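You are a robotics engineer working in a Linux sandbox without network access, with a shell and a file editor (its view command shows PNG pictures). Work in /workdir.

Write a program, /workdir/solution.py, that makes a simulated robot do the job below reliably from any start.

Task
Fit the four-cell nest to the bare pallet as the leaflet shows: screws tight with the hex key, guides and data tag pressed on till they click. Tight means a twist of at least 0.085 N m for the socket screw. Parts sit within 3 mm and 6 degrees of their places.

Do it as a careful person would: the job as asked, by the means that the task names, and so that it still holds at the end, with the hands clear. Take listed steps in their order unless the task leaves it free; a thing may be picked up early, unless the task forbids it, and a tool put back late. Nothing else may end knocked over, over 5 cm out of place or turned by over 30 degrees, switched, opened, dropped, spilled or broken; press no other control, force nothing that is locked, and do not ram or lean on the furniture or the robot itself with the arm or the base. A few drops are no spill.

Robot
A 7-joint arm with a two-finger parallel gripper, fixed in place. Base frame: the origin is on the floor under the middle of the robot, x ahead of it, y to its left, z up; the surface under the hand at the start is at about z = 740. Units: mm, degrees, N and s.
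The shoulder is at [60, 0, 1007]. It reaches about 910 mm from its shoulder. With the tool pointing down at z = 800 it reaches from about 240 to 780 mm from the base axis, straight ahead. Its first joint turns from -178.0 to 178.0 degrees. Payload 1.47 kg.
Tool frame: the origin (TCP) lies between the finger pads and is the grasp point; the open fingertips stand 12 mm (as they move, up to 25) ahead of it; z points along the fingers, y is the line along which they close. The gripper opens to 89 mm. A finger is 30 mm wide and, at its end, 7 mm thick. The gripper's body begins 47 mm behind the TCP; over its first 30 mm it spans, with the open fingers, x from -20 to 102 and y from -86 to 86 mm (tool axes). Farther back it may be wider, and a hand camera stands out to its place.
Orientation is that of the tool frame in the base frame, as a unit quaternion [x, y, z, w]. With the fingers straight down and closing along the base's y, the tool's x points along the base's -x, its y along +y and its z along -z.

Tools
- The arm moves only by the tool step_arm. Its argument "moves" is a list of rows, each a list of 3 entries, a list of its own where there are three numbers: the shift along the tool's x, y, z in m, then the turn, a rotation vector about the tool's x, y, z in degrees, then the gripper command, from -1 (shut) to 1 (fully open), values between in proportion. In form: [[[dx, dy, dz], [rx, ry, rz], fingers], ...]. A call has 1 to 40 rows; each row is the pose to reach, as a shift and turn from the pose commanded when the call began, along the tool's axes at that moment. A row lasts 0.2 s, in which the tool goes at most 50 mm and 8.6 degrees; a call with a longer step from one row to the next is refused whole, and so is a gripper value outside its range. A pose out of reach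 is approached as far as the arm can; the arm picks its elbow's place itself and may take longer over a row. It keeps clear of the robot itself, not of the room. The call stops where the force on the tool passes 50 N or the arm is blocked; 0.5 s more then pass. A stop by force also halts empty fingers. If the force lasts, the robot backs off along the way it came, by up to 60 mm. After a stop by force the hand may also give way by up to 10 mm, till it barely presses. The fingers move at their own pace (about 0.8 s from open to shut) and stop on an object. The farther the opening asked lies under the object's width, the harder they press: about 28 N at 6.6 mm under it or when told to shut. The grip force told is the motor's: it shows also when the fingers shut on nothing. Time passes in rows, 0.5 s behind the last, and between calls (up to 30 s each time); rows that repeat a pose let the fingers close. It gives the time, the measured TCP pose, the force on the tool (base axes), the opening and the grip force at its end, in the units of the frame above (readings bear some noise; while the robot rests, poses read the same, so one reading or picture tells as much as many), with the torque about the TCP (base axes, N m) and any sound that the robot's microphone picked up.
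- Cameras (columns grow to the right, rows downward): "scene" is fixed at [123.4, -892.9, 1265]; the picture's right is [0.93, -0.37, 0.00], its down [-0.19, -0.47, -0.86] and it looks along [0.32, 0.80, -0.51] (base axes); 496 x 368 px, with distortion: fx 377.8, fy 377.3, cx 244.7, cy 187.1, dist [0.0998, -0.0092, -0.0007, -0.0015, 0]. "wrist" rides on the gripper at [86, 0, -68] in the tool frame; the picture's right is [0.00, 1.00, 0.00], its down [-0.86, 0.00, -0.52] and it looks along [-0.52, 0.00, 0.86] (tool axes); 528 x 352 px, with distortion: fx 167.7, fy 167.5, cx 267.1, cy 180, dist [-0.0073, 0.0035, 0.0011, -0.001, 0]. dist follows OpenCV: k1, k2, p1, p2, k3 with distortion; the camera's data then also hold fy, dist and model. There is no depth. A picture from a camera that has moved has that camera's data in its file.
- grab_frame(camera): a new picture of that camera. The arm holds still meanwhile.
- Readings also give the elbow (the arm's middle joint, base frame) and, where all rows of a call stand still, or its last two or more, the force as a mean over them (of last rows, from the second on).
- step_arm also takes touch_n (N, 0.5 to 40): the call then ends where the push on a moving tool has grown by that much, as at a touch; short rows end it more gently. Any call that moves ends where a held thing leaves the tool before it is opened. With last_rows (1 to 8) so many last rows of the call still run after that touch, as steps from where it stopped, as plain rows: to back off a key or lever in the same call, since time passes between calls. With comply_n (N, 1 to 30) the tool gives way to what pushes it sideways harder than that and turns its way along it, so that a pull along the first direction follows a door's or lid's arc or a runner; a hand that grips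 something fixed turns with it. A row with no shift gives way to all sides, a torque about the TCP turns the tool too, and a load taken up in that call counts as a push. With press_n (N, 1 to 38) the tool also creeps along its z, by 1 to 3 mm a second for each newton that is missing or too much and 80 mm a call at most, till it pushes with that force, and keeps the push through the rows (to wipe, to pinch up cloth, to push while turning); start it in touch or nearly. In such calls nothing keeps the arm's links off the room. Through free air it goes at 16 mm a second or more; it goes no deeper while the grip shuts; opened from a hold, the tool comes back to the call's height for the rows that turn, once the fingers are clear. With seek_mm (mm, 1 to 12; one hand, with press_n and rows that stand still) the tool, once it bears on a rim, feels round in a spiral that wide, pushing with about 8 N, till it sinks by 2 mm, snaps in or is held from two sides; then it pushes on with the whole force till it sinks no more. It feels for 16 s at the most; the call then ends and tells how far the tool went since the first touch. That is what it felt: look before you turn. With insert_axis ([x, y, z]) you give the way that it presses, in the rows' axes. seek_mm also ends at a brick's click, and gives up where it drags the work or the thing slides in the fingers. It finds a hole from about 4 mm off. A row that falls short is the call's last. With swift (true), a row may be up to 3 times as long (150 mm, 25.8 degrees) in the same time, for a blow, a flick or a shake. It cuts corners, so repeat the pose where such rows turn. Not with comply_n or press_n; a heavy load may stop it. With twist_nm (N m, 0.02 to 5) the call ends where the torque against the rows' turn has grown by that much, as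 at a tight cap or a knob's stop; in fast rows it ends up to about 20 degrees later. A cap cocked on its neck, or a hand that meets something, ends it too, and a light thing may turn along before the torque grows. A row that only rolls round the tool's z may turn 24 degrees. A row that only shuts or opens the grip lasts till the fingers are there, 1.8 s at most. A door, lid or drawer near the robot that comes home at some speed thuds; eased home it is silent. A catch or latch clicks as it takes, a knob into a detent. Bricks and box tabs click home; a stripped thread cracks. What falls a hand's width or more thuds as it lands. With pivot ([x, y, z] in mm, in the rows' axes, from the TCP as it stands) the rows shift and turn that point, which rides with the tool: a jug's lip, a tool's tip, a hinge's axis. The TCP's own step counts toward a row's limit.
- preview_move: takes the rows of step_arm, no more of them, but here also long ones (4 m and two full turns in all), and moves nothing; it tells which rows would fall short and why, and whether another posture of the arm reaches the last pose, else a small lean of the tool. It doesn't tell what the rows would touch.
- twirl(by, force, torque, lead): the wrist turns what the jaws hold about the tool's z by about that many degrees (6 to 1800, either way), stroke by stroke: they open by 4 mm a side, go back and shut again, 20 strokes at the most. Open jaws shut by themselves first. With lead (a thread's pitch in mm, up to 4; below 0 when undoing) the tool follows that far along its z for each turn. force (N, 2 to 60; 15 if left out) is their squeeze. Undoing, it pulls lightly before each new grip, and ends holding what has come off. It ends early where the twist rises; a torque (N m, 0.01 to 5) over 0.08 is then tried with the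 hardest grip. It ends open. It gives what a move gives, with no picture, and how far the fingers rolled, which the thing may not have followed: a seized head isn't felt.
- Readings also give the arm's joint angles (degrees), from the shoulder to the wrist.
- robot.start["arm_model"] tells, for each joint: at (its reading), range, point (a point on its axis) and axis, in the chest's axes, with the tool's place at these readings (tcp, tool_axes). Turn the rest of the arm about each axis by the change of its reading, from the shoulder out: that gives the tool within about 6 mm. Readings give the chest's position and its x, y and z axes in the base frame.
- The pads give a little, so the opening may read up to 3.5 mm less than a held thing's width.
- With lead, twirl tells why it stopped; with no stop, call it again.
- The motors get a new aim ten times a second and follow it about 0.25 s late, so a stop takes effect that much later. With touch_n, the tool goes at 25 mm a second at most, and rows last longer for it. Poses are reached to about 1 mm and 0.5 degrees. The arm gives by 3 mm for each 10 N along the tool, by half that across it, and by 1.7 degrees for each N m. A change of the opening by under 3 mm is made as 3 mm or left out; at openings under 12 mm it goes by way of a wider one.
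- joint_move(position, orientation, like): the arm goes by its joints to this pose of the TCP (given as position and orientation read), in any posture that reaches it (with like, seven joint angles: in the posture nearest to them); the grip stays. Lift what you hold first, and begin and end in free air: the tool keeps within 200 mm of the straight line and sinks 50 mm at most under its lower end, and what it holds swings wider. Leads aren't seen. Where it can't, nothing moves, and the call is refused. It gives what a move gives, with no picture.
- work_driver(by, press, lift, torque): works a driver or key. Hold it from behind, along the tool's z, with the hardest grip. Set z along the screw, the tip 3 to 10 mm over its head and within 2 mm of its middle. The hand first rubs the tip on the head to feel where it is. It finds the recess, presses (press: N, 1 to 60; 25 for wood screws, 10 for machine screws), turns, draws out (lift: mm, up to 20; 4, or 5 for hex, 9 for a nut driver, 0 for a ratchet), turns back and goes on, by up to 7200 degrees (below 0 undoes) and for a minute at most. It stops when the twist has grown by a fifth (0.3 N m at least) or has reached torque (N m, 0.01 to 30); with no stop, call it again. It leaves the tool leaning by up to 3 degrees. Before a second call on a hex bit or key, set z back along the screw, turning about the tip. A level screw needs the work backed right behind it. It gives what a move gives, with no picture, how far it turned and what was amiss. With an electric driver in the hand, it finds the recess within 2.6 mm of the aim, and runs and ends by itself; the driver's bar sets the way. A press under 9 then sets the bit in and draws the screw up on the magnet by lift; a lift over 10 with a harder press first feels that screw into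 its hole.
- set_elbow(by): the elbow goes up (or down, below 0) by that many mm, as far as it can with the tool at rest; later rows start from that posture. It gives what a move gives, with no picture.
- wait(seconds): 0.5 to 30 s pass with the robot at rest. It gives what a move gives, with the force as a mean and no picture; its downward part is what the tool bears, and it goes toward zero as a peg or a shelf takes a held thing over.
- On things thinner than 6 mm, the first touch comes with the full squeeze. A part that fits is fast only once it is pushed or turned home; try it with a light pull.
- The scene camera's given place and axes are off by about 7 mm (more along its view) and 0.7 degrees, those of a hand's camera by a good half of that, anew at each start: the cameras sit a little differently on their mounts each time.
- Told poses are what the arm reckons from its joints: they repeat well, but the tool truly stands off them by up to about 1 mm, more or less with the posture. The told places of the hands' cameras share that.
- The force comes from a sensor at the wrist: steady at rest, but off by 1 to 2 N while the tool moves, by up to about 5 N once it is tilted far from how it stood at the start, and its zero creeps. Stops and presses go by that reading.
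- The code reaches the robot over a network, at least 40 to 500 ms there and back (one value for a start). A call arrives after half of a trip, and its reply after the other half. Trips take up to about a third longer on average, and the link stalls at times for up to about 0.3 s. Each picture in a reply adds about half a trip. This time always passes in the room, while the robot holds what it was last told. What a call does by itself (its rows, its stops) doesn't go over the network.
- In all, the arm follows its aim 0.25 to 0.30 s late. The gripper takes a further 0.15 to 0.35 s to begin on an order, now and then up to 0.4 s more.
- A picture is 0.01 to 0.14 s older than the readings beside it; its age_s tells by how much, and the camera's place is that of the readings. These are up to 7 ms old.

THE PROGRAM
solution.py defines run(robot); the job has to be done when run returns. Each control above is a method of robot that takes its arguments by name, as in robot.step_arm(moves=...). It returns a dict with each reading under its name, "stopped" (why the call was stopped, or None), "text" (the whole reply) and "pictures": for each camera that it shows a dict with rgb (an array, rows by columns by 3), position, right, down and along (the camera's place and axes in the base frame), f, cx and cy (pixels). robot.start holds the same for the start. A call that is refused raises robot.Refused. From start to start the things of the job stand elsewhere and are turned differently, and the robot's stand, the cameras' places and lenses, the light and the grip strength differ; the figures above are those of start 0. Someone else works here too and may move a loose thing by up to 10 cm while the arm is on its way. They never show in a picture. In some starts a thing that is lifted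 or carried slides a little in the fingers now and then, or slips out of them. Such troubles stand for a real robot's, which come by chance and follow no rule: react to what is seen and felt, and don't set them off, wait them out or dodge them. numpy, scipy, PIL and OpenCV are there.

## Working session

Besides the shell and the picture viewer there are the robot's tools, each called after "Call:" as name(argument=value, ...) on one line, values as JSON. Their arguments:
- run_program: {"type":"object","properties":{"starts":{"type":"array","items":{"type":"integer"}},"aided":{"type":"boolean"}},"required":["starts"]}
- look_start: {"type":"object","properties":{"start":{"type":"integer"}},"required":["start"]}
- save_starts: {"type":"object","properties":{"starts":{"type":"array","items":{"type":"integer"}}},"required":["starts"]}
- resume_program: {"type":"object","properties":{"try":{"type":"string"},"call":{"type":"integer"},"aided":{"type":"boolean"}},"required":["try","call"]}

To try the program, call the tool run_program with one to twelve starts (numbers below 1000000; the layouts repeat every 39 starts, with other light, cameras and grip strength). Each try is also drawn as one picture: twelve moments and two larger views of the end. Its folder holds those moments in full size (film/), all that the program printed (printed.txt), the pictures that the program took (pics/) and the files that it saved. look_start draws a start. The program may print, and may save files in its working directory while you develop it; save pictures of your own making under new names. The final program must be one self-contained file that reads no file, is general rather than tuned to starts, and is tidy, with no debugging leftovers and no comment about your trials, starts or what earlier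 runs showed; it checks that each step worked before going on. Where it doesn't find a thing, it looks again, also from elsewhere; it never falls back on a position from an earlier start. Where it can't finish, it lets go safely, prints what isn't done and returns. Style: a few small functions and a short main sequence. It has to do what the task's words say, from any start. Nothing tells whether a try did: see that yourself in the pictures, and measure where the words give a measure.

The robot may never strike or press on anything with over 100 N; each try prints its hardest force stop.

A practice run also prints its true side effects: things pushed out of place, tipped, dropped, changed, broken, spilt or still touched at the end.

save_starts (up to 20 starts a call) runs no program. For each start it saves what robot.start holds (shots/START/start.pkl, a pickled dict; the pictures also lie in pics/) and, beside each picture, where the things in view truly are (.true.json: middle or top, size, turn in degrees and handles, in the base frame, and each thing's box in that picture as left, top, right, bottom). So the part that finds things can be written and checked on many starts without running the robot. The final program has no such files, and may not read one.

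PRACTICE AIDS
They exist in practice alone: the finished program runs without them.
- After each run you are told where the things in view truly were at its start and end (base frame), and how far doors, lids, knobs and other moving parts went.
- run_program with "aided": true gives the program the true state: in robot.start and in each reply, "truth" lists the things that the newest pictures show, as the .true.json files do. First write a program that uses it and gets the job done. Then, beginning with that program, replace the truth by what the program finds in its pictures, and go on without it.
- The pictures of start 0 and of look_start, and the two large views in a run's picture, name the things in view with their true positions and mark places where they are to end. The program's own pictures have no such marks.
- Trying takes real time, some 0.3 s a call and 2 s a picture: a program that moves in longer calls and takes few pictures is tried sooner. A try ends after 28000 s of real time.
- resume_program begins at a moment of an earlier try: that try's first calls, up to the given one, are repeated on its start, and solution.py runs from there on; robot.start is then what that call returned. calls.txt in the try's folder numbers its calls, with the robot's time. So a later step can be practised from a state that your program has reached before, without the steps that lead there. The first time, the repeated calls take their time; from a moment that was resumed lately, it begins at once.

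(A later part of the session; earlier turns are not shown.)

```bash
cd /workdir && ls && cat build.sh && wc -l src/*.py
```

```text
__pycache__
build.sh
cal0.pkl
crop.py
dev_hooks.py
dev_trace.py
dv.py
e1.py
e42.py
e43.py
ed.py
exp_1.py
exp_base.py
exp_cap.py
exp_drag.py
exp_drive.py
exp_drive2.py
exp_drop.py
exp_drv.py
exp_full.py
exp_jam.py
exp_run.py
exp_sag.py
exp_setup.py
exp_speed.py
exp_survey.py
exp_tag.py
lg.sh
lib.py
mont.py
off.py
ov.py
p2.py
p3.py
p4.py
pics
rng.sh
rot.py
runs
s31.pkl
shots
sim_a.txt
sim_b.txt
simjob.py
sj_a.txt
sj_b.txt
sm.sh
solution.py
src
src_031
src_034
src_037
src_038
src_039
src_042
src_043
start0
stats.py
t1.py
t10.py
t11.py
t2.py
t20.py
t21.py
t22.py
t23.py
t3.py
t30.py
t31.py
t32.py
t33.py
t34.py
t4.py
t5.py
t6.py
t7.py
t8.py
t9.py
t_rack.py
tab.py
tab2.py
tr.py
up.py
v
vw.py
world.py
zz.py
#!/bin/bash
# build.sh [exp file]  -> dev build ; build.sh final -> clean build
cd /workdir
if [ "$1" = final ]; then cat src/[a-z]_*.py > solution.py
else cat src/[a-z]_*.py dev_hooks.py $@ > solution.py; fi
python3 -m py_compile solution.py && wc -l solution.py
   171 src/a_geometry.py
   151 src/b_models.py
    69 src/c_kinematics.py
   161 src/d_camera.py
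   319 src/e_finding.py
   193 src/f_arm.py
   178 src/g_station.py
   275 src/h_planning.py
   147 src/i_stock.py
   200 src/j_handling.py
   351 src/k_job.py
    25 src/z_main.py
  2240 total
```

```bash
cd /workdir && cat src/a_geometry.py src/b_models.py
```

```text
"""Fit the four-cell nest to the bare pallet.

The hand camera is calibrated on the pallet's holes and finds the loose parts. Each part is
grasped so that one turn of the hand brings it to its place; where that is not possible it is
first laid down in a better pose. Lengths are in mm, angles in degrees, poses are 4 x 4 matrices
in the robot's base frame.
"""
import contextlib
import itertools
from dataclasses import dataclass

import cv2
import numpy as np
from scipy.optimize import least_squares
from scipy.spatial.transform import Rotation

X, Y, Z = np.eye(3)


class Trouble(Exception):
    """A step did not work; it may be tried again."""


class Stuck(Exception):
    """A step cannot be done."""


# ---------------------------------------------------------------- geometry

def pose(place=(0, 0, 0), axes=None):
    T = np.eye(4)
    T[:3, 3] = place
    if axes is not None:
        T[:3, :3] = axes
    return T


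def turn(rotvec):
    return pose(axes=Rotation.from_rotvec(rotvec, degrees=True).as_matrix())


def nudged(T, step):
    """T shifted by step[:3] and turned about its own origin by step[3:], in base axes."""
    return pose(T[:3, 3] + step[:3], turn(step[3:6])[:3, :3] @ T[:3, :3])


def raised(T, height):
    return pose((0, 0, height)) @ T


def set_upright(T, pivot):
    """T, which leans a little, turned about a point on its z axis so that this points up."""
    return nudged(T @ pose(pivot * Z), np.r_[0, 0, 0, np.degrees(np.cross(T[:3, 2], Z))]) @ pose(-pivot * Z)


def backed(tool, length):
    """The tool pose moved as nearly upwards as the fingers can slide along what is between them."""
    across = tool[..., :3, 1]
    moved = tool.copy()
    moved[..., :3, 3] += length * unit(Z - across * across[..., 2:])
    return moved


def apply(T, points):
    return np.asarray(points, float) @ T[:3, :3].T + T[:3, 3]


def inverse(T):
    return np.linalg.inv(T)


def unit(v):
    return v / np.linalg.norm(v, axis=-1, keepdims=True)


def distance(a, b):
    return np.linalg.norm(np.subtract(a, b), axis=-1)


def heading(v):
    return np.degrees(np.arctan2(v[..., 1], v[..., 0]))


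def angle_between(a, b):
    return np.degrees(np.arccos(np.clip(np.sum(a * b, axis=-1), -1, 1)))


def wrapped(angle):
    return (angle + 180) % 360 - 180


def rotation_between(A, B):
    """The rotation vector, in A's axes, that turns pose A's axes into pose B's."""
    return Rotation.from_matrix(A[:3, :3].T @ B[:3, :3]).as_rotvec(degrees=True)


def tool_axes(side, tilt=0.0):
    """Fingers down, the camera towards the heading `side`, leaning towards the camera by `tilt`."""
    return turn(Z * side) @ pose(axes=np.diag([1.0, -1.0, -1.0])) @ turn(-Y * tilt)


@dataclass
class Boxes:
    """Oriented boxes: poses (..., n, 4, 4) and half sizes (n, 3)."""
    poses: np.ndarray
    halves: np.ndarray

    @staticmethod
    def of(*extents):
        """From (x0, x1, y0, y1, z0, z1) extents."""
        limits = np.array(extents, float).reshape(-1, 3, 2)
        poses = np.array([pose(middle) for middle in limits.mean(2)]).reshape(-1, 4, 4)
        return Boxes(poses, np.abs(limits[..., 1] - limits[..., 0]) / 2)

    def __add__(self, other):
        return Boxes(np.concatenate([self.poses, other.poses]), np.concatenate([self.halves, other.halves]))

    def at(self, T):
        return Boxes(T[..., None, :, :] @ self.poses, self.halves)

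    def grown(self, by):
        return Boxes(self.poses, self.halves + by)

    def above(self, height):
        """Those of the boxes that stand higher."""
        higher = self.poses[:, 2, 3] + np.sum(np.abs(self.poses[:, 2, :3]) * self.halves, 1) > height
        return Boxes(self.poses[higher], self.halves[higher])

    def gap(self, fixed, enough=30.0):
        """Clearance to the fixed boxes, by separating axes, for each leading index of the poses."""
        lead, count = self.poses.shape[:-3], len(self.halves)
        if len(self.poses) > 150 and lead:
            return np.concatenate([Boxes(self.poses[i:i + 150], self.halves).gap(fixed, enough)
                                   for i in range(0, len(self.poses), 150)])
        poses = self.poses.reshape(-1, 4, 4)
        halves = np.tile(self.halves, (len(poses) // count, 1))
        offsets = np.einsum('abj,bjk->abk', poses[:, None, :3, 3] - fixed.poses[:, :3, 3], fixed.poses[:, :3, :3])
        outside = np.linalg.norm(np.maximum(np.abs(offsets) - fixed.halves, 0), axis=2)
        a, b = np.nonzero(outside - np.linalg.norm(halves, axis=1)[:, None] < enough)
        R = fixed.poses[b, :3, :3].transpose(0, 2, 1) @ poses[a, :3, :3]
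        t, ha, hb, Q = offsets[a, b], halves[a], fixed.halves[b], np.abs(R)
        gaps = np.maximum((np.abs(t) - hb - np.einsum('nij,nj->ni', Q, ha)).max(1),
                          (np.abs(np.einsum('ni,nij->nj', t, R)) - ha - np.einsum('ni,nij->nj', hb, Q)).max(1))
        for i, j in itertools.product(range(3), repeat=2):
            k, l, m, n = (i + 1) % 3, (i + 2) % 3, (j + 1) % 3, (j + 2) % 3
            apart = (np.abs(t[:, l] * R[:, k, j] - t[:, k] * R[:, l, j]) - hb[:, k] * Q[:, l, j]
                     - hb[:, l] * Q[:, k, j] - ha[:, m] * Q[:, i, n] - ha[:, n] * Q[:, i, m])
            norm = np.sqrt(np.maximum(1 - R[:, i, j] ** 2, 1e-9))
            gaps = np.where(norm > 0.05, np.maximum(gaps, apart / norm), gaps)
        least = np.full(len(poses) // count, enough)
        np.minimum.at(least, a // count, gaps)
        return least.reshape(lead)

    def top(self, points):
        """The height of the highest box under each point; the boxes are taken as level."""
        heights = np.full(points.shape[:-1], -np.inf)
        for T, half in zip(self.poses, self.halves):
            inside = (np.abs((points - T[:3, 3])[..., :2] @ T[:2, :2]) <= half[:2]).all(-1)
            heights[inside] = np.maximum(heights[inside], T[2, 3] + half[2])
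        return heights

    def ray_hits(self, eye, ends):
        """For each ray from eye to an end: the fraction of its length at which it meets a box."""
        start = np.einsum('bj,bjk->bk', eye - self.poses[:, :3, 3], self.poses[:, :3, :3])
        way = np.einsum('nj,bjk->nbk', ends - eye, self.poses[:, :3, :3])
        way = np.where(np.abs(way) < 1e-9, 1e-9, way)
        one, other = (-self.halves - start) / way, (self.halves - start) / way
        enter, leave = np.minimum(one, other).max(2), np.maximum(one, other).min(2)
        return np.where((enter < leave) & (enter > 0), enter, np.inf).min(1, initial=np.inf)


# ---------------------------------------------------------------- the hand

FULL_OPENING = 88.9
PAD_HALF_WIDTH = 15.2
HAND_CAMERA = np.array([86.0, 0, -68])


def fingertip(opening):
    """How far the fingertips stand ahead of the TCP; they swing on 55 mm links."""
    return np.sqrt(55.0 ** 2 - (opening / 2 - 9) ** 2) - 29.9


def finger_boxes(narrow, wide=None):
    """The room that the fingers take while they move between two openings."""
    wide = narrow if wide is None else wide
    tip = max(fingertip(narrow), fingertip(wide))
    back = min(fingertip(narrow), fingertip(wide))
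    extents = []
    for s in (-1, 1):
        extents += [(-PAD_HALF_WIDTH, PAD_HALF_WIDTH, s * narrow / 2, s * (wide / 2 + 7), back - 40, tip),
                    (-11, 11, s * narrow / 2, s * (wide / 2 + 13), back - 40, tip - 8),
                    (-15, 15, s * narrow / 2, s * (wide / 2 + 22), back - 55, tip - 38),
                    (-9, 9, s * 20, s * min(wide / 2 + 54, 88), -100, tip - 51)]
    return Boxes.of(*extents)


PALM = Boxes.of((-23, 23, -52, 52, -75, -46), (-31, 31, -52, 52, -115, -75))
HAND_BODY = (PALM + Boxes.of((-39, 39, -52, 52, -150, -115), (-50, 50, -50, 50, -290, -150),
                             (-57, -30, -22, 22, -118, -79))
             + Boxes.of((-13, 13, -20, 20, -13, 13), (-70, 0, -8, 8, -7, 7)).at(pose((89, 0, -80)) @ turn(-Y * 31)))


def hand_boxes(narrow, wide=None):
    return finger_boxes(narrow, wide) + HAND_BODY


# ---------------------------------------------------------------- the station

# Pallet frame: origin in the middle of its top, x towards the coding holes, the 4 CELLS hole at -y.
BENCH_TOP = 740.0
PALLET_HEIGHT = 30.0
RAIL_HEIGHT = 22.0
SCREW_HOLES = [(108, 45), (-108, 45), (108, -45), (-108, -45)]
POST_HOLES = [(71, 45), (-71, 45), (71, -45), (-71, -45)]
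RAIL_PLACES = [(0, 45), (0, -45)]
GUIDE_PLACES = [(0, 85.5), (0, -85.5)]
FOUR_CELL_HOLE = (180, -40)
TAG_STUD = (-180, 0)
PALLET_DOTS = np.array([(x, y, 0, 3) for x, y in SCREW_HOLES] + [(180, y, 0, 4) for y in (-40, 0, 40)], float)
PALLET_BODY = Boxes.of((-219, 219, -120, 120, -30, 0), (-223, 223, -124, 124, -30, -14))
PALLET_PINS = Boxes.of(*[(x - r, x + r, y - r, y + r, 0, top) for x, y, r, top in
                         [(x, y, 4, 12) for x in (-30, 30) for _, y in RAIL_PLACES]
                         + [(x, y, 3, 10) for x in (-18, 18) for _, y in GUIDE_PLACES] + [(*TAG_STUD, 4, 8)]])

# Rack frame: origin on the bench under the key's stand, axes like the pallet's.
RACK_DOTS = np.array([(x, y, 18, r) for x in (-100, -55) for y, r in ((25, 4.2), (-20, 4.2), (-65, 3.1), (-110, 3.1))]
                     + [(0, -100, 18, 4.2)], float)
RACK_BODY = Boxes.of((-130, 40, -140, 55, 0, 4), (-117.5, -37.5, -127.5, 42.5, 0, 18),
                     (-15, 15, -115, -85, 0, 18), (-15, 15, -15, 15, 0, 40))
KEY_STAND = pose((0, 0, 56)) @ turn(Z * 90)
STAND_DEPTH = 36.0


# Leaflet frame: origin in the middle of the board's lower edge, y backwards.
LEAFLET_BOXES = (Boxes.of((-213, 213, -3, 8, 0, 300)).at(turn(-X * 26.8))
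                 + Boxes.of((-213, 213, 0, 196, 0, 6), (-213, 213, 70, 196, 0, 130)))


# ---------------------------------------------------------------- the parts

def block(*profile):
    """The corners of a body with the given (half length, half width, z) sections."""
    return np.array([(s * x, t * y, z) for x, y, z in profile for s in (-1, 1) for t in (-1, 1)], float)


def turned(*profile):
    """Points on a round body with the given (radius, z) corners."""
    angles = np.radians(np.arange(0, 360, 15))
    return np.array([(r * np.cos(a), r * np.sin(a), z) for r, z in profile for a in angles])


@dataclass(eq=False)
class Kind:
    """A kind of part. Its frame has the origin in the middle, and z up when it is fitted."""
    name: str
    solids: list            # convex pieces
    shown: int              # so many of the pieces have the kind's colour
    colour: object          # a range of hues, BLACK or BEIGE
    mix: tuple              # weights of red, green and blue that make it stand out
    rests: list             # turns that lay it down stably
    seat: float             # the middle's height over the face that it is fitted on
    is_round: bool = True

    def __post_init__(self):
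        self.points = np.vstack(self.solids)
        self.boxes = Boxes.of(*[np.c_[s.min(0), s.max(0)].ravel() for s in self.solids])
        self.size = np.ptp(self.points, axis=0).max()

    def laid(self, turns):
        """Its poses on a level at height zero, for the given turns."""
        return [raised(T, -apply(T, self.points)[:, 2].min()) for T in map(turn, turns)]


BLACK, BEIGE = 'black', 'beige'
UPRIGHT, LYING, ON_END, INVERTED = 0 * X, 90 * X, 90 * Y, 180 * X
RAIL = Kind('rail', [block((122, 14, -11), (122, 14, 11))], 1, BEIGE, (3.5, 0, -3.5), [UPRIGHT, LYING], 11, False)
GUIDE = Kind('side guide', [block((32, 9, -20), (32, 9, 16), (28.3, 5.3, 20))], 1, (97, 112), (-1, 0, 1), [UPRIGHT, LYING, ON_END], 20, False)
TAG = Kind('data tag', [turned((15.5, -8), (16, -7), (16, 6.5), (14.5, 8))], 1, (11, 22), (1, 0, -1), [UPRIGHT, LYING], 8)
PEG = Kind('coding peg', [turned((10, -7), (10, 15), (7.3, 19)), turned((4, -19), (4, -7))], 1, (23, 33), (0, 1, -1),
           [UPRIGHT, LYING, INVERTED], 7)
POST = Kind('stop post', [turned((7.3, -5.5), (8, -4.5), (8, 11.3), (5.7, 16)), turned((4, -16), (4, -6))], 1, (34, 52), (0, 1, -1),
            [UPRIGHT, LYING, INVERTED], 4)
SCREW = Kind('screw', [turned((5, 11), (5, 17)), turned((2.4, -17), (3, -16), (3, 11))], 2, BLACK, (-0.3, -0.4, -0.3),
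             [85.5 * X, INVERTED], -11)
KEY = Kind('hex key', [block((36, 5.5, 34), (32.5, 9, 34), (36, 5.5, 49.5), (32.5, 9, 49.5), (33.5, 3, 52), (30, 6.5, 52)),
                       turned((2.0, -52), (2.6, -51), (2.6, 34))], 1, (166, 184), (1, -1, 0), [86 * X, 68 * Y, INVERTED], 52, False)
KEY_SHAFT = Kind('shaft', KEY.solids[1:], 1, BLACK, SCREW.mix, [], 52)
KEY_TIP = (0, 0, -52)
KEY_HANDLE, SHAFT_END = Boxes.of((-36, 36, -9, 9, 34, 52)), Boxes.of((-3, 3, -3, 3, -52, 10))
RAIL_DOTS = np.array([(s * x, 0, 11, r) for s in (-1, 1) for x, r in ((108, 3.3), (71, 4), (30, 4))], float)
FACE_DOTS = {RAIL: RAIL_DOTS[:, :3], GUIDE: np.array([(-18, 0, -20), (18, 0, -20)]), TAG: np.array([(0, 0, -8)])}


@dataclass(eq=False)
class Part:
    kind: Kind
    pose: np.ndarray
    match: float = 1.0      # how well the pictures agree with it, from 0 to 1

    @property
    def place(self):
        return self.pose[:3, 3]

    def boxes(self):
        return self.kind.boxes.at(self.pose)

    def is_upright_rail(self):
        return self.kind is RAIL and self.pose[2, 2] > 0.8

    def is_standing_key(self):
        return self.kind is KEY and self.pose[2, 2] > 0.95

    def depth_in_hole(self, supports):
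        depth = supports.top(self.place[None])[0] - apply(self.pose, self.kind.points)[:, 2].min()
        return depth if depth > 5 and self.pose[2, 2] > 0.85 else 0

    def pivot(self, supports):
        """Where on its axis it leans about when it stands in a hole."""
        return self.kind.points[:, 2].min() + self.depth_in_hole(supports) / 2
```

```bash
cd /workdir && cat src/e_finding.py src/i_stock.py
```

```text
# ---------------------------------------------------------------- finding parts in pictures

CELL = 2.0
TUMBLES = Rotation.random(3000, random_state=0).as_matrix()
EDGE_BIAS = 0.25    # pixels by which blur makes a part look smaller


@dataclass
class Site:
    """What parts can lie on, be hidden by and stand in."""
    supports: Boxes
    blockers: Boxes
    holes: np.ndarray       # the middles of their rims


def yielding(shifts=(), turns=(), lever=0 * Z):
    """The stiffness of a part that can shift along some axes and turn about others, lever away from its middle."""
    motions = np.array([4 * np.r_[axis, 0, 0, 0] for axis in shifts]
                       + [7 * np.r_[np.radians(np.cross(lever, axis)), axis] for axis in turns])
    return inverse(motions.T @ motions + 1e-5 * np.eye(6))


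FREE = yielding((X, Y, Z), (X, Y, Z))
RESTING = yielding((X, Y), (Z,))
FIXED = 1e9 * np.eye(6)


def outline(view, kind, T, obstacles, count=48):
    """The visible points of the part's outline, and the outline's normals there in the picture."""
    hulls, points, normals = [], [], []
    for solid in kind.solids[:kind.shown]:
        corners = apply(T, solid)
        pixels = np.float32(view.project(corners))
        order = cv2.convexHull(pixels, returnPoints=False)[:, 0]
        after = np.roll(order, -1)
        sides = pixels[after] - pixels[order]
        ends = np.cumsum(distance(sides, 0) + 1e-6)
        along = (np.arange(count) + 0.5) / count * ends[-1]
        i = np.searchsorted(ends, along)
        back = ((ends[i] - along) / (distance(sides[i], 0) + 1e-6))[:, None]
        points.append(back * corners[order[i]] + (1 - back) * corners[after[i]])
        normals.append(unit(sides[i] + 1e-9) @ [[0, -1], [1, 0]])
        hulls.append(pixels[order])
    points, normals = np.vstack(points), np.vstack(normals)
    keep = view.shows(points + 1.5 * unit(view.eye - T[:3, 3]) + Z, obstacles)
    if len(hulls) > 1:
        beside = view.project(points) + normals
        keep &= [all(cv2.pointPolygonTest(hull, tuple(p), False) < 0 for hull in hulls) for p in beside]
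    return points[keep], normals[keep]


def edges(view, kind, T, obstacles, reach):
    """Along the outline: how it moves with the pose, how far off the picture's edge is, and how clear that is."""
    points, normals = outline(view, kind, T, obstacles)
    if kind is KEY_SHAFT and len(points) < 16:
        points, normals = outline(view, kind, T, obstacles, 200)
    if len(points) < 12:
        return np.zeros((0, 6)), np.zeros(0), np.zeros(0), np.zeros(0)
    pixels = view.project(points)
    slopes = np.stack([np.sum((view.project(points + axis) - pixels) * normals, 1) for axis in (X, Y, Z)], 1)
    scale = np.median(distance(slopes, 0))
    span = max(2.0, reach * scale)
    steps = np.arange(-np.ceil(span) - 2, np.ceil(span) + 2.1, 0.5)
    profile = sample(view.smooth, pixels[:, None] + steps[:, None] * normals[:, None], cv2.INTER_CUBIC).clip(0)
    likeness = np.log(profile + 8) @ kind.mix
    leaves = np.clip((likeness[:, :-6] - likeness[:, 6:] - 0.1) / 0.25, 0, 1)
    change, steps = distance(profile[:, 2:-4], profile[:, 4:-2]), steps[3:-3] + EDGE_BIAS
    best = (leaves * change * np.exp(-0.5 * (steps / span) ** 2))[:, 1:-1].argmax(1) + 1
    before, peak, after = (change[np.arange(len(best)), best + k] for k in (-1, 0, 1))
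    offsets = steps[best] + np.clip(0.25 * (before - after) / np.minimum(before - 2 * peak + after, -1e-9), -0.5, 0.5)
    clear = leaves[np.arange(len(best)), best]
    motion = np.hstack([slopes, np.radians(np.cross(points - T[:3, 3], slopes))])
    return motion, offsets, clear, np.exp(-(offsets / (0.5 + 0.7 * scale)) ** 2)


def fit_outline(kind, T, views, obstacles, stiffness, reaches=(6, 4, 3, 2, 1.5)):
    """The part whose outline lies best on the pictures' edges, starting from the pose T."""
    for reach in reaches:
        found = [edges(view, kind, T, obstacles, reach) for view in views]
        if kind is KEY:
            found += [edges(view, KEY_SHAFT, T, obstacles + KEY_HANDLE.at(T), reach) for view in views]
        motion, offsets, clear, near = map(np.concatenate, zip(*found))
        step = np.zeros(6)
        for _ in range(3):
            weighted = motion.T * (clear / (1 + ((offsets - motion @ step) / (0.4 * reach)) ** 2))
            step = np.linalg.solve(weighted @ motion + stiffness, weighted @ offsets)
        T = nudged(T, step)
    return Part(kind, T, np.sum(clear * near) / (len(near) + 6))


def best_views(views, kind, T, obstacles, count=4):
    """The views that show most of the part from nearest by."""
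    worth = [len(outline(view, kind, T, obstacles)[0]) / distance(view.eye, T[:3, 3]) for view in views]
    return [views[i] for i in np.argsort(worth)[::-1][:count]]


def agreement(kind, views, points, obstacles):
    """For a map of points: the share of the views that see the kind's colour there."""
    votes = np.array([sample(view.mask(kind.colour), view.project(points)) for view in views])
    likely = votes.sum(0) > 0.5
    shown = np.array([view.shows(points[likely], obstacles) for view in views])
    share = np.zeros(likely.shape, np.float32)
    share[likely] = (votes[:, likely] * shown).sum(0) / (shown.sum(0) + 0.3)
    return share


def footprint(kind, T):
    """A filter that answers 1 to the part's shape from above, and less to larger shapes."""
    middle = int(kind.size * 0.7 / CELL) + 5
    inside = np.zeros((2 * middle + 1,) * 2, np.uint8)
    for solid in kind.solids[:kind.shown]:
        corners = apply(T, solid)[:, :2]
        corners = ((corners - unit(corners - corners.mean(0))) / CELL + middle) * 16
        cv2.fillConvexPoly(inside, cv2.convexHull(np.int32(corners)), 1, shift=4)
    ring = cv2.dilate(inside, np.ones((7, 7))) - cv2.dilate(inside, np.ones((3, 3)))
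    return np.float32(inside / inside.sum() - 0.6 * ring / ring.sum())


def grounded(part, site):
    """The part, without any match where it would hang in the air or be sunk into its support."""
    kind, T = part.kind, part.pose
    if kind in (POST, PEG) and T[2, 2] < -0.95:     # over a hole, it only seems to stand on its head
        T = next((pose((*T[:2, 3], hole[2] + kind.seat)) for hole in site.holes if distance(hole[:2], T[:2, 3]) < 2.5), T)
    foot = apply(T, (0, 0, kind.points[:, 2].min()))
    in_hole = T[2, 2] > 0.85 and distance(site.holes[:, :2], foot[:2]).min() < 6
    points = apply(T, kind.solids[0] if in_hole else kind.points)
    sunk = (site.supports.grown([-2.5, -2.5, 0]).top(points) - points[:, 2]).max()
    slack, allowance = (4.0, 0.12) if kind is KEY else (0, 0)       # the key's thin shaft shines, and fits less well
    possible = sunk < 2.5 + slack and kind.boxes.at(T).gap(site.blockers) < 3.5 + slack
    return Part(kind, raised(T, max(0.0, sunk - slack)), (part.match + allowance) * possible)


def right_way_up(part, views, obstacles):
    """A part whose outline is much the same upside down, turned as the dark holes in one of its faces show."""
    patch = np.array([[(x, y, 0) for x in np.linspace(-1, 1, 7)] for y in np.linspace(-1, 1, 7)])

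    def darkness(T):
        total = 0.0
        for view, dot in itertools.product(views, FACE_DOTS.get(part.kind, [])):
            middle, normal = apply(T, dot), T[:3, 2] * np.sign(dot[2])
            facing = normal @ unit(view.eye - middle)
            if facing > 0.15 and view.shows(middle[None] + normal, obstacles)[0]:
                hole, face = (sample(view.image(GREY), view.project(apply(T, dot + reach * patch))) for reach in (3, 8))
                total += facing * (0.8 - np.percentile(hole, 15) / max(np.median(face), 1))
        return total

    flipped = part.pose @ turn(INVERTED)
    return Part(part.kind, flipped, part.match) if darkness(flipped) > darkness(part.pose) + 0.03 else part


def settle(kind, guesses, views, site):
    """The best fit from resting poses; a leaning pose is taken only where it is clearly better."""
    views = best_views(views, kind, guesses[0], site.blockers)
    fits = sorted((fit_outline(kind, T, views, site.blockers, RESTING) for T in guesses), key=lambda part: -part.match)
    if fits[0].match > 0.3 and len(views) > 1:
        for part in fits[:2]:
            fits.append(fit_outline(kind, part.pose, views, site.blockers, FREE, (4, 3, 2, 1.5, 1.5)))
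            fits[-1].match -= 0.06
    return right_way_up(max((grounded(part, site) for part in fits), key=lambda part: part.match), views, site.blockers)


def bridging(T, obstacles):
    """A rail's level pose T, pitched and raised so that it rests on whatever is under it."""
    along, slopes = np.linspace(-120, 120, 61), np.linspace(-0.4, 0.4, 81)
    heights = obstacles.top(T[:3, 3] + np.outer(along, T[:3, 0]))
    lifts = (heights - np.outer(slopes, along)).max(1)
    i = (lifts + np.abs(slopes)).argmin()
    pitch = np.cross(T[:3, 0], Z) * np.degrees(np.arctan(slopes[i]))
    return nudged(T, np.r_[0, 0, lifts[i] - apply(T, RAIL.points)[:, 2].min(), pitch])


def find_resting(kind, count, views, ground, site):
    """Parts of a kind that rest on the ground, a map of points in rows along y and columns along x."""
    frame = turn(Z * heading(ground[0, 1] - ground[0, 0]))
    share = agreement(kind, views, ground + Z * (4 if kind is SCREW else 13), site.blockers)
    yaws = range(0, 180, 3) if kind is RAIL else range(0, 360, 15)
    laid = [[turn(Z * yaw) @ rest for yaw in ([0] if kind.is_round and abs(rest[2, 2]) > 0.9 else yaws)] for rest in kind.laid(kind.rests)]
    answers = [np.array([cv2.filter2D(share, -1, footprint(kind, T)) for T in poses]) for poses in laid]
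    best = np.max([answer.max(0) for answer in answers], 0)
    parts = []
    for _ in range(count + 8):
        if best.max() < 0.3 or sum(part.match > 0.65 for part in parts) >= count:
            break
        away = distance(ground[..., :2], ground.reshape(-1, 3)[best.argmax(), :2])
        near = away < 0.4 * kind.size
        guesses = []
        for poses, answer in zip(laid, answers):
            i, j = np.unravel_index(answer[:, near].argmax(), (len(poses), near.sum()))
            guess, reverse = (pose(ground[near][j]) @ frame @ poses[k] for k in (i, i - len(poses) // 2))
            guesses += [bridging(guess, site.blockers)] if kind is RAIL else [guess, reverse][:len(poses)]
        part = settle(kind, guesses, views, site)
        best[away < 0.3 * kind.size] = 0
        if part.match > 0.45 and all(part.boxes().gap(other.boxes()) > -4 for other in parts):
            parts.append(part)
            covered = cv2.convexHull(np.int32(apply(inverse(pose(ground[0, 0]) @ frame) @ part.pose, kind.points)[:, :2] / CELL))
            covered = cv2.dilate(cv2.fillConvexPoly(np.zeros(best.shape), covered, 1), np.ones((5, 5))) > 0
            for answer in answers + [best]:
                answer[..., covered] = 0
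    return parts


def sightings(kind, views):
    """Places where lines of sight to patches of the kind's colour meet."""
    lines, places = [], [np.zeros((0, 3))]
    for view in views:
        _, _, stats, middles = cv2.connectedComponentsWithStats(np.uint8(view.mask(kind.colour)))
        lines.append((view.eye, view.rays(middles[stats[:, 4] > 30])))
    for (eye, ours), (other_eye, theirs) in itertools.combinations(lines, 2):
        normals = np.cross(ours[:, None], theirs)
        spread = distance(normals, 0) + 1e-9
        along = np.sum(np.cross(other_eye - eye, theirs) * normals, -1) / spread ** 2
        meet = (np.abs(normals @ (other_eye - eye)) < 6 * spread) & (spread > 0.2) & (np.abs(along - 250) < 200)
        places.append((eye + along[..., None] * ours[:, None])[meet])
    return np.vstack(places)


def attitudes(kind, place, views, obstacles):
    """Poses at any angle that cover the patches of colour round a place, the best first, and the share covered."""
    coloured = np.vstack(kind.solids[:kind.shown])
    middle = coloured.mean(0)
    probes = [(kind.colour, 0.75 * (coloured[::len(coloured) // 40 + 1] - middle))]
    if kind is KEY:
        probes.append((BLACK, np.linspace(KEY_TIP, 25 * Z, 12) - middle))
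    cover = 0
    for colour, points in probes:
        points = place + points @ TUMBLES.transpose(0, 2, 1)
        cover += np.mean([sample(cv2.blur(view.mask(colour), (3, 3)), view.project(points)) for view in views], (0, 2))
    best = cover.argsort()[::-1][:60]
    return [pose(place, R) @ pose(-middle) for R in TUMBLES[best]], cover.max() / len(probes)


def find_leaning(kind, known, views, ground, site):
    """Parts of a kind that lie at any angle, away from the known ones."""
    places = sightings(kind, views)
    places = places[[distance(ground[::8, ::8], place).min() < 100 for place in places]]
    places = places[np.abs(places[:, 2] - site.supports.top(places) - 45) < 50]
    places = places[agreement(kind, views, places[None], site.blockers)[0] > 0.6] if len(places) else places
    found, parts = [], []
    for place in places:
        if all(distance(place, other) > 5 for other in [part.place for part in known] + [other for other, *_ in found]):
            near = [view for view in sorted(views, key=lambda view: distance(view.eye, place))
                    if view.shows(place[None] + 3 * Z, site.blockers)[0]][:3]
            if len(near) > 1 and len(found) < 40:
                found.append((place, near, *attitudes(kind, place, near, site.blockers)))
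    for _, near, poses, cover in sorted(found, key=lambda entry: -entry[3])[:4]:
        guesses = []
        for T in poses if cover > 0.55 else []:
            if all(T[:3, 2] @ other[:3, 2] < 0.9 or not kind.is_round and abs(T[:3, 0] @ other[:3, 0]) < 0.85 for other in guesses):
                guesses.append(T)
        fits = [fit_outline(kind, T, near, site.blockers, FREE, (8, 6, 4, 3, 2, 1.5)) for T in guesses[:7]]
        parts += [right_way_up(grounded(Part(kind, part.pose, part.match - 0.1), site), near, site.blockers) for part in fits]
    return parts


def find_coloured(kind, count, views, ground, site):
    """The count best parts of a kind, at most."""
    parts = find_resting(kind, count, views, ground, site)
    sure = [part for part in parts if part.match > 0.7]
    if len(sure) < count and kind is not RAIL:
        parts += find_leaning(kind, sure, views, ground, site)
    best = []
    for part in sorted(parts, key=lambda part: -part.match):
        if part.match > 0.45 and all(part.boxes().gap(other.boxes()) > -4 for other in best):
            best.append(part)
    return best[:count]


def fit_rail(T, views, obstacles):
    """The rail whose holes lie best on those in the pictures, starting from the pose T."""
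    for search in (8.0, 3.0):
        seen = [(view, *measure_dots(view, T, RAIL_DOTS, search, obstacles)) for view in views]

        def misfit(step):
            errors = [(view.project(apply(nudged(T, step), points)) - pixels).ravel() for view, points, pixels in seen]
            return np.concatenate(errors + [step * [0.01, 0.01, 0.1, 0.3, 0.3, 0.01]])

        fit = least_squares(misfit, np.zeros(6), loss='soft_l1', f_scale=0.4)
        T = nudged(T, fit.x)
    holes = {tuple(point) for _, points, _ in seen for point in points}
    return Part(RAIL, T, len(holes) / 6 * (np.median(np.abs(fit.fun)) < 0.7))


def find_rails(known, views, levels, obstacles):
    """The rails, other than the known ones, that lie on one of the levels."""
    rails = list(known)
    for level, view in itertools.product(levels, views):
        spots = dark_spots(view, level + RAIL_HEIGHT)
        while len(rails) < len(RAIL_PLACES):
            for rail in rails:
                spots = spots[np.abs(apply(inverse(rail.pose), spots)[:, :2] / [130, 20]).max(1) > 1]
            T = find_pattern(spots, RAIL_DOTS, level + RAIL.seat, spare=1, tolerance=2.5)
            rail = None if T is None else fit_rail(T, best_views(views, RAIL, T, obstacles), obstacles)
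            if rail is None or rail.match < 0.8 or any(rail.boxes().gap(other.boxes()) < -3 for other in rails):
                break
            rails.append(rail)
    return rails[len(known):]


def find_leaflet(views, ground):
    """The leaflet's pose, from where its lower edge ends the green mat."""
    green = np.zeros(ground.shape[:2], np.float32)
    for view in views:
        light = view.image(GREY)
        mat = np.pad(np.float32((view.image((-1, 1, 0)) > 0.13 * light) & (light > 40))[1:-1, 1:-1], 1)
        green = np.maximum(green, sample(mat, view.project(ground)))
    middle = 130
    x, y = np.meshgrid(*[np.arange(-middle, middle + 1) * CELL] * 2)
    best = (0, None)
    for yaw in np.arange(-25, 25.1, 0.5):
        along, back = np.moveaxis(np.stack([x, y], -1) @ turn(Z * yaw)[:2, :2], -1, 0)
        depth = np.minimum(210 - np.abs(along), back)
        rim = np.float32(-np.sign(depth) * (np.abs(depth) < 10) * (back < 60))
        answer = cv2.filter2D(green, -1, 2 * rim / np.abs(rim).sum())
        if answer.max() > best[0]:
            place = ground.reshape(-1, 3)[answer.argmax()]
            best = (answer.max(), pose(place) @ turn(Z * (yaw + heading(ground[0, 1] - ground[0, 0]))))
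    return best[1] if best[0] > 0.55 else None


# ---------------------------------------------------------------- keeping track of the parts

COUNTS = {RAIL: 2, KEY: 1, GUIDE: 2, TAG: 1, PEG: 1, POST: 4, SCREW: 4}
WHOLE_BENCH = (-620, 650, -260, 380)


class Stock(Station):
    """The station with the parts that lie about and those that are fitted."""

    def __init__(self, arm):
        super().__init__(arm)
        self.loose, self.fitted = [], []
        self.gone = []          # parts that were not there at a closer look
        self.failures = []

    def supports(self):
        return sum((part.boxes() for part in self.fitted if part.kind is RAIL), super().supports())

    def scene(self, *without):
        parts = [part for part in self.loose + self.fitted if part not in without]
        boxes = [part.boxes() for part in parts if part.kind is not RAIL or part in self.loose]
        if self.missing(KEY) and (self.arm.load is None or self.arm.load.kind is not KEY):
            boxes.append(KEY.boxes.at(self.rack @ KEY_STAND).grown(3))
        return Scene(self.supports(), sum(boxes, self.surroundings()), self.failures)

    def obstacles(self, *without):
        scene = self.scene(*without)
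        return scene.supports + scene.others

    def blockers(self, without=None):
        """What can hide a part from the camera."""
        boxes = [part.boxes().grown(0.5) for part in self.loose + self.fitted if part is not without]
        return sum(boxes, super().supports() + PALLET_PINS.at(self.pallet) + LEAFLET_BOXES.at(self.leaflet))

    def site(self, without=None):
        patterns = [(self.pallet, PALLET_DOTS), (self.rack, RACK_DOTS), (self.rack, np.array([(0, 0, 40)]))]
        patterns += [(part.pose, RAIL_DOTS) for part in self.fitted if part.kind is RAIL]
        return Site(self.supports(), self.blockers(without), np.vstack([apply(frame, dots[:, :3]) for frame, dots in patterns]))

    def set_up(self):
        """Find the fixed things, calibrate the camera on them, and find the parts."""
        self.rack = self.leaflet = None
        self.search_pallet()
        self.feel_pallet()
        unknown = self.supports() + self.surroundings() + Boxes.of((230, 600, -200, 200, -30, 85)).at(self.pallet)
        views = self.views_from(CALIBRATION_VIEWS, unknown)
        self.calibrate(views)
        views += self.views_from(SURVEY_VIEWS, unknown)
        self.search_rack(views)
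        self.calibrate(views)
        self.search_leaflet(views)
        self.search(views, WHOLE_BENCH)
        return True

    def missing(self, kind):
        return COUNTS[kind] - sum(part.kind is kind for part in self.loose + self.fitted)

    def find(self, kind, views, limits):
        """Parts of a kind that are not known yet. What is seen where a close look found nothing counts for less."""
        if kind is RAIL:
            known = [part for part in self.loose + self.fitted if part.kind is RAIL]
            rails = find_rails(known, views, self.bench_top + np.array([0, PALLET_HEIGHT]), self.blockers())
            if rails:
                return rails
        if kind is KEY:
            key = self.fit_near(Part(KEY, self.rack @ KEY_STAND), views)
            if key.match > 0.45:
                return [key]
        gone = [part.place for part in self.gone if part.kind is kind]
        parts = find_coloured(kind, self.missing(kind) + len(gone[:3]), views, self.ground(*limits), self.site())
        for part in parts:
            part.match -= 0.15 * sum(distance(part.place, place) < 20 for place in gone)
        return sorted([part for part in parts if part.match > 0.45], key=lambda part: -part.match)[:self.missing(kind)]

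    def search(self, views, limits):
        for kind in COUNTS:
            if views and self.missing(kind) > 0:
                self.loose += self.find(kind, views, limits)

    def limits_round(self, place, reach):
        (x0, x1, y0, y1), (x, y, _) = WHOLE_BENCH, apply(inverse(self.pallet), place)
        x, y = np.clip(x, x0, x1), np.clip(y, y0, y1)
        return max(x - reach, x0), min(x + reach, x1), max(y - reach, y0), min(y + reach, y1)

    def fit_near(self, part, views):
        """The part as the views show it close to its pose. The key can lean and spin in a hole."""
        blockers = self.blockers(part)
        views = best_views(views, part.kind, part.pose, blockers)
        if part.is_upright_rail():
            return fit_rail(part.pose, views, blockers)
        if part.is_standing_key():
            in_hole = yielding(turns=(X, Y, Z), lever=part.pivot(self.supports()) * part.pose[:3, 2])
            fits = [fit_outline(KEY, part.pose @ turn(Z * spin), views, blockers, in_hole) for spin in range(-75, 76, 25)]
            return max(fits, key=lambda key: key.match - np.linalg.norm(rotation_between(key.pose, part.pose)) / 200)
        return fit_outline(part.kind, part.pose, views, blockers, RESTING, (4, 3, 2, 1.5))

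    def measure(self, part, views):
        """Bring the part's pose up to date; returns False where it is no longer there."""
        if part.is_upright_rail() or part.is_standing_key():
            found = [self.fit_near(part, views)]
        else:
            site, ground = self.site(part), self.ground(*self.limits_round(part.place, part.kind.size / 2 + 20))
            found = [settle(part.kind, [part.pose], views, site)]
            found[0].match -= 0.03
            found += find_coloured(part.kind, 1, views, ground, site)
        best = max(found, key=lambda other: other.match)
        if best.match > 0.45:
            part.pose, part.match = best.pose, best.match
        return best.match > 0.45

    def look_round(self, place, blockers):
        """Look closely at a place, and bring what is known of the parts there up to date."""
        views = self.close_views(place, self.obstacles(), blockers)
        for part in sorted(self.loose, key=lambda part: distance(part.place, place)):
            in_view = all(view.shows(part.place[None], self.blockers(part))[0] for view in views)
            away = distance(part.place, place)
            if away < 1 or in_view and away < 100 + part.kind.size / 2:
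                if not self.measure(part, views) and (away < 1 or part.kind is not KEY):
                    self.loose.remove(part)
                    self.gone.append(part)
        self.search(views, self.limits_round(place, 220))

    def inspect(self, part):
        """The part as it lies now; where it has gone, the nearest of its kind is looked at."""
        for _ in range(3):
            self.look_round(part.place, self.blockers(part))
            if part in self.loose:
                return part
            place, others = part.place, [other for other in self.loose if other.kind is part.kind]
            part = min(others, key=lambda other: distance(other.place, place), default=None)
            if part is None or distance(part.place, place) > 150:
                self.look_for_missing(place)
                break
        raise Trouble('it is no longer where it was seen')

    def look_for_missing(self, first_place, kind=None):
        """Look round a place; for a kind, go on over the whole bench till a part of it is found."""
        wanted = list(COUNTS) if kind is None else [kind]
        before = sum(map(self.missing, wanted))
        x, y, _ = apply(inverse(self.pallet), first_place)
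        near = [((x + dx, y + dy, 230), (x + dx / 2, y + dy / 2)) for dx, dy in ((-80, -80), (80, -80), (0, 60))]
        rounds = [near] if kind is None else [near, NOOK_VIEWS, SURVEY_VIEWS, FURTHER_VIEWS]
        for viewpoints in rounds:
            if sum(map(self.missing, wanted)) == before > 0:
                self.search(self.views_from(viewpoints, self.obstacles()), WHOLE_BENCH)
```

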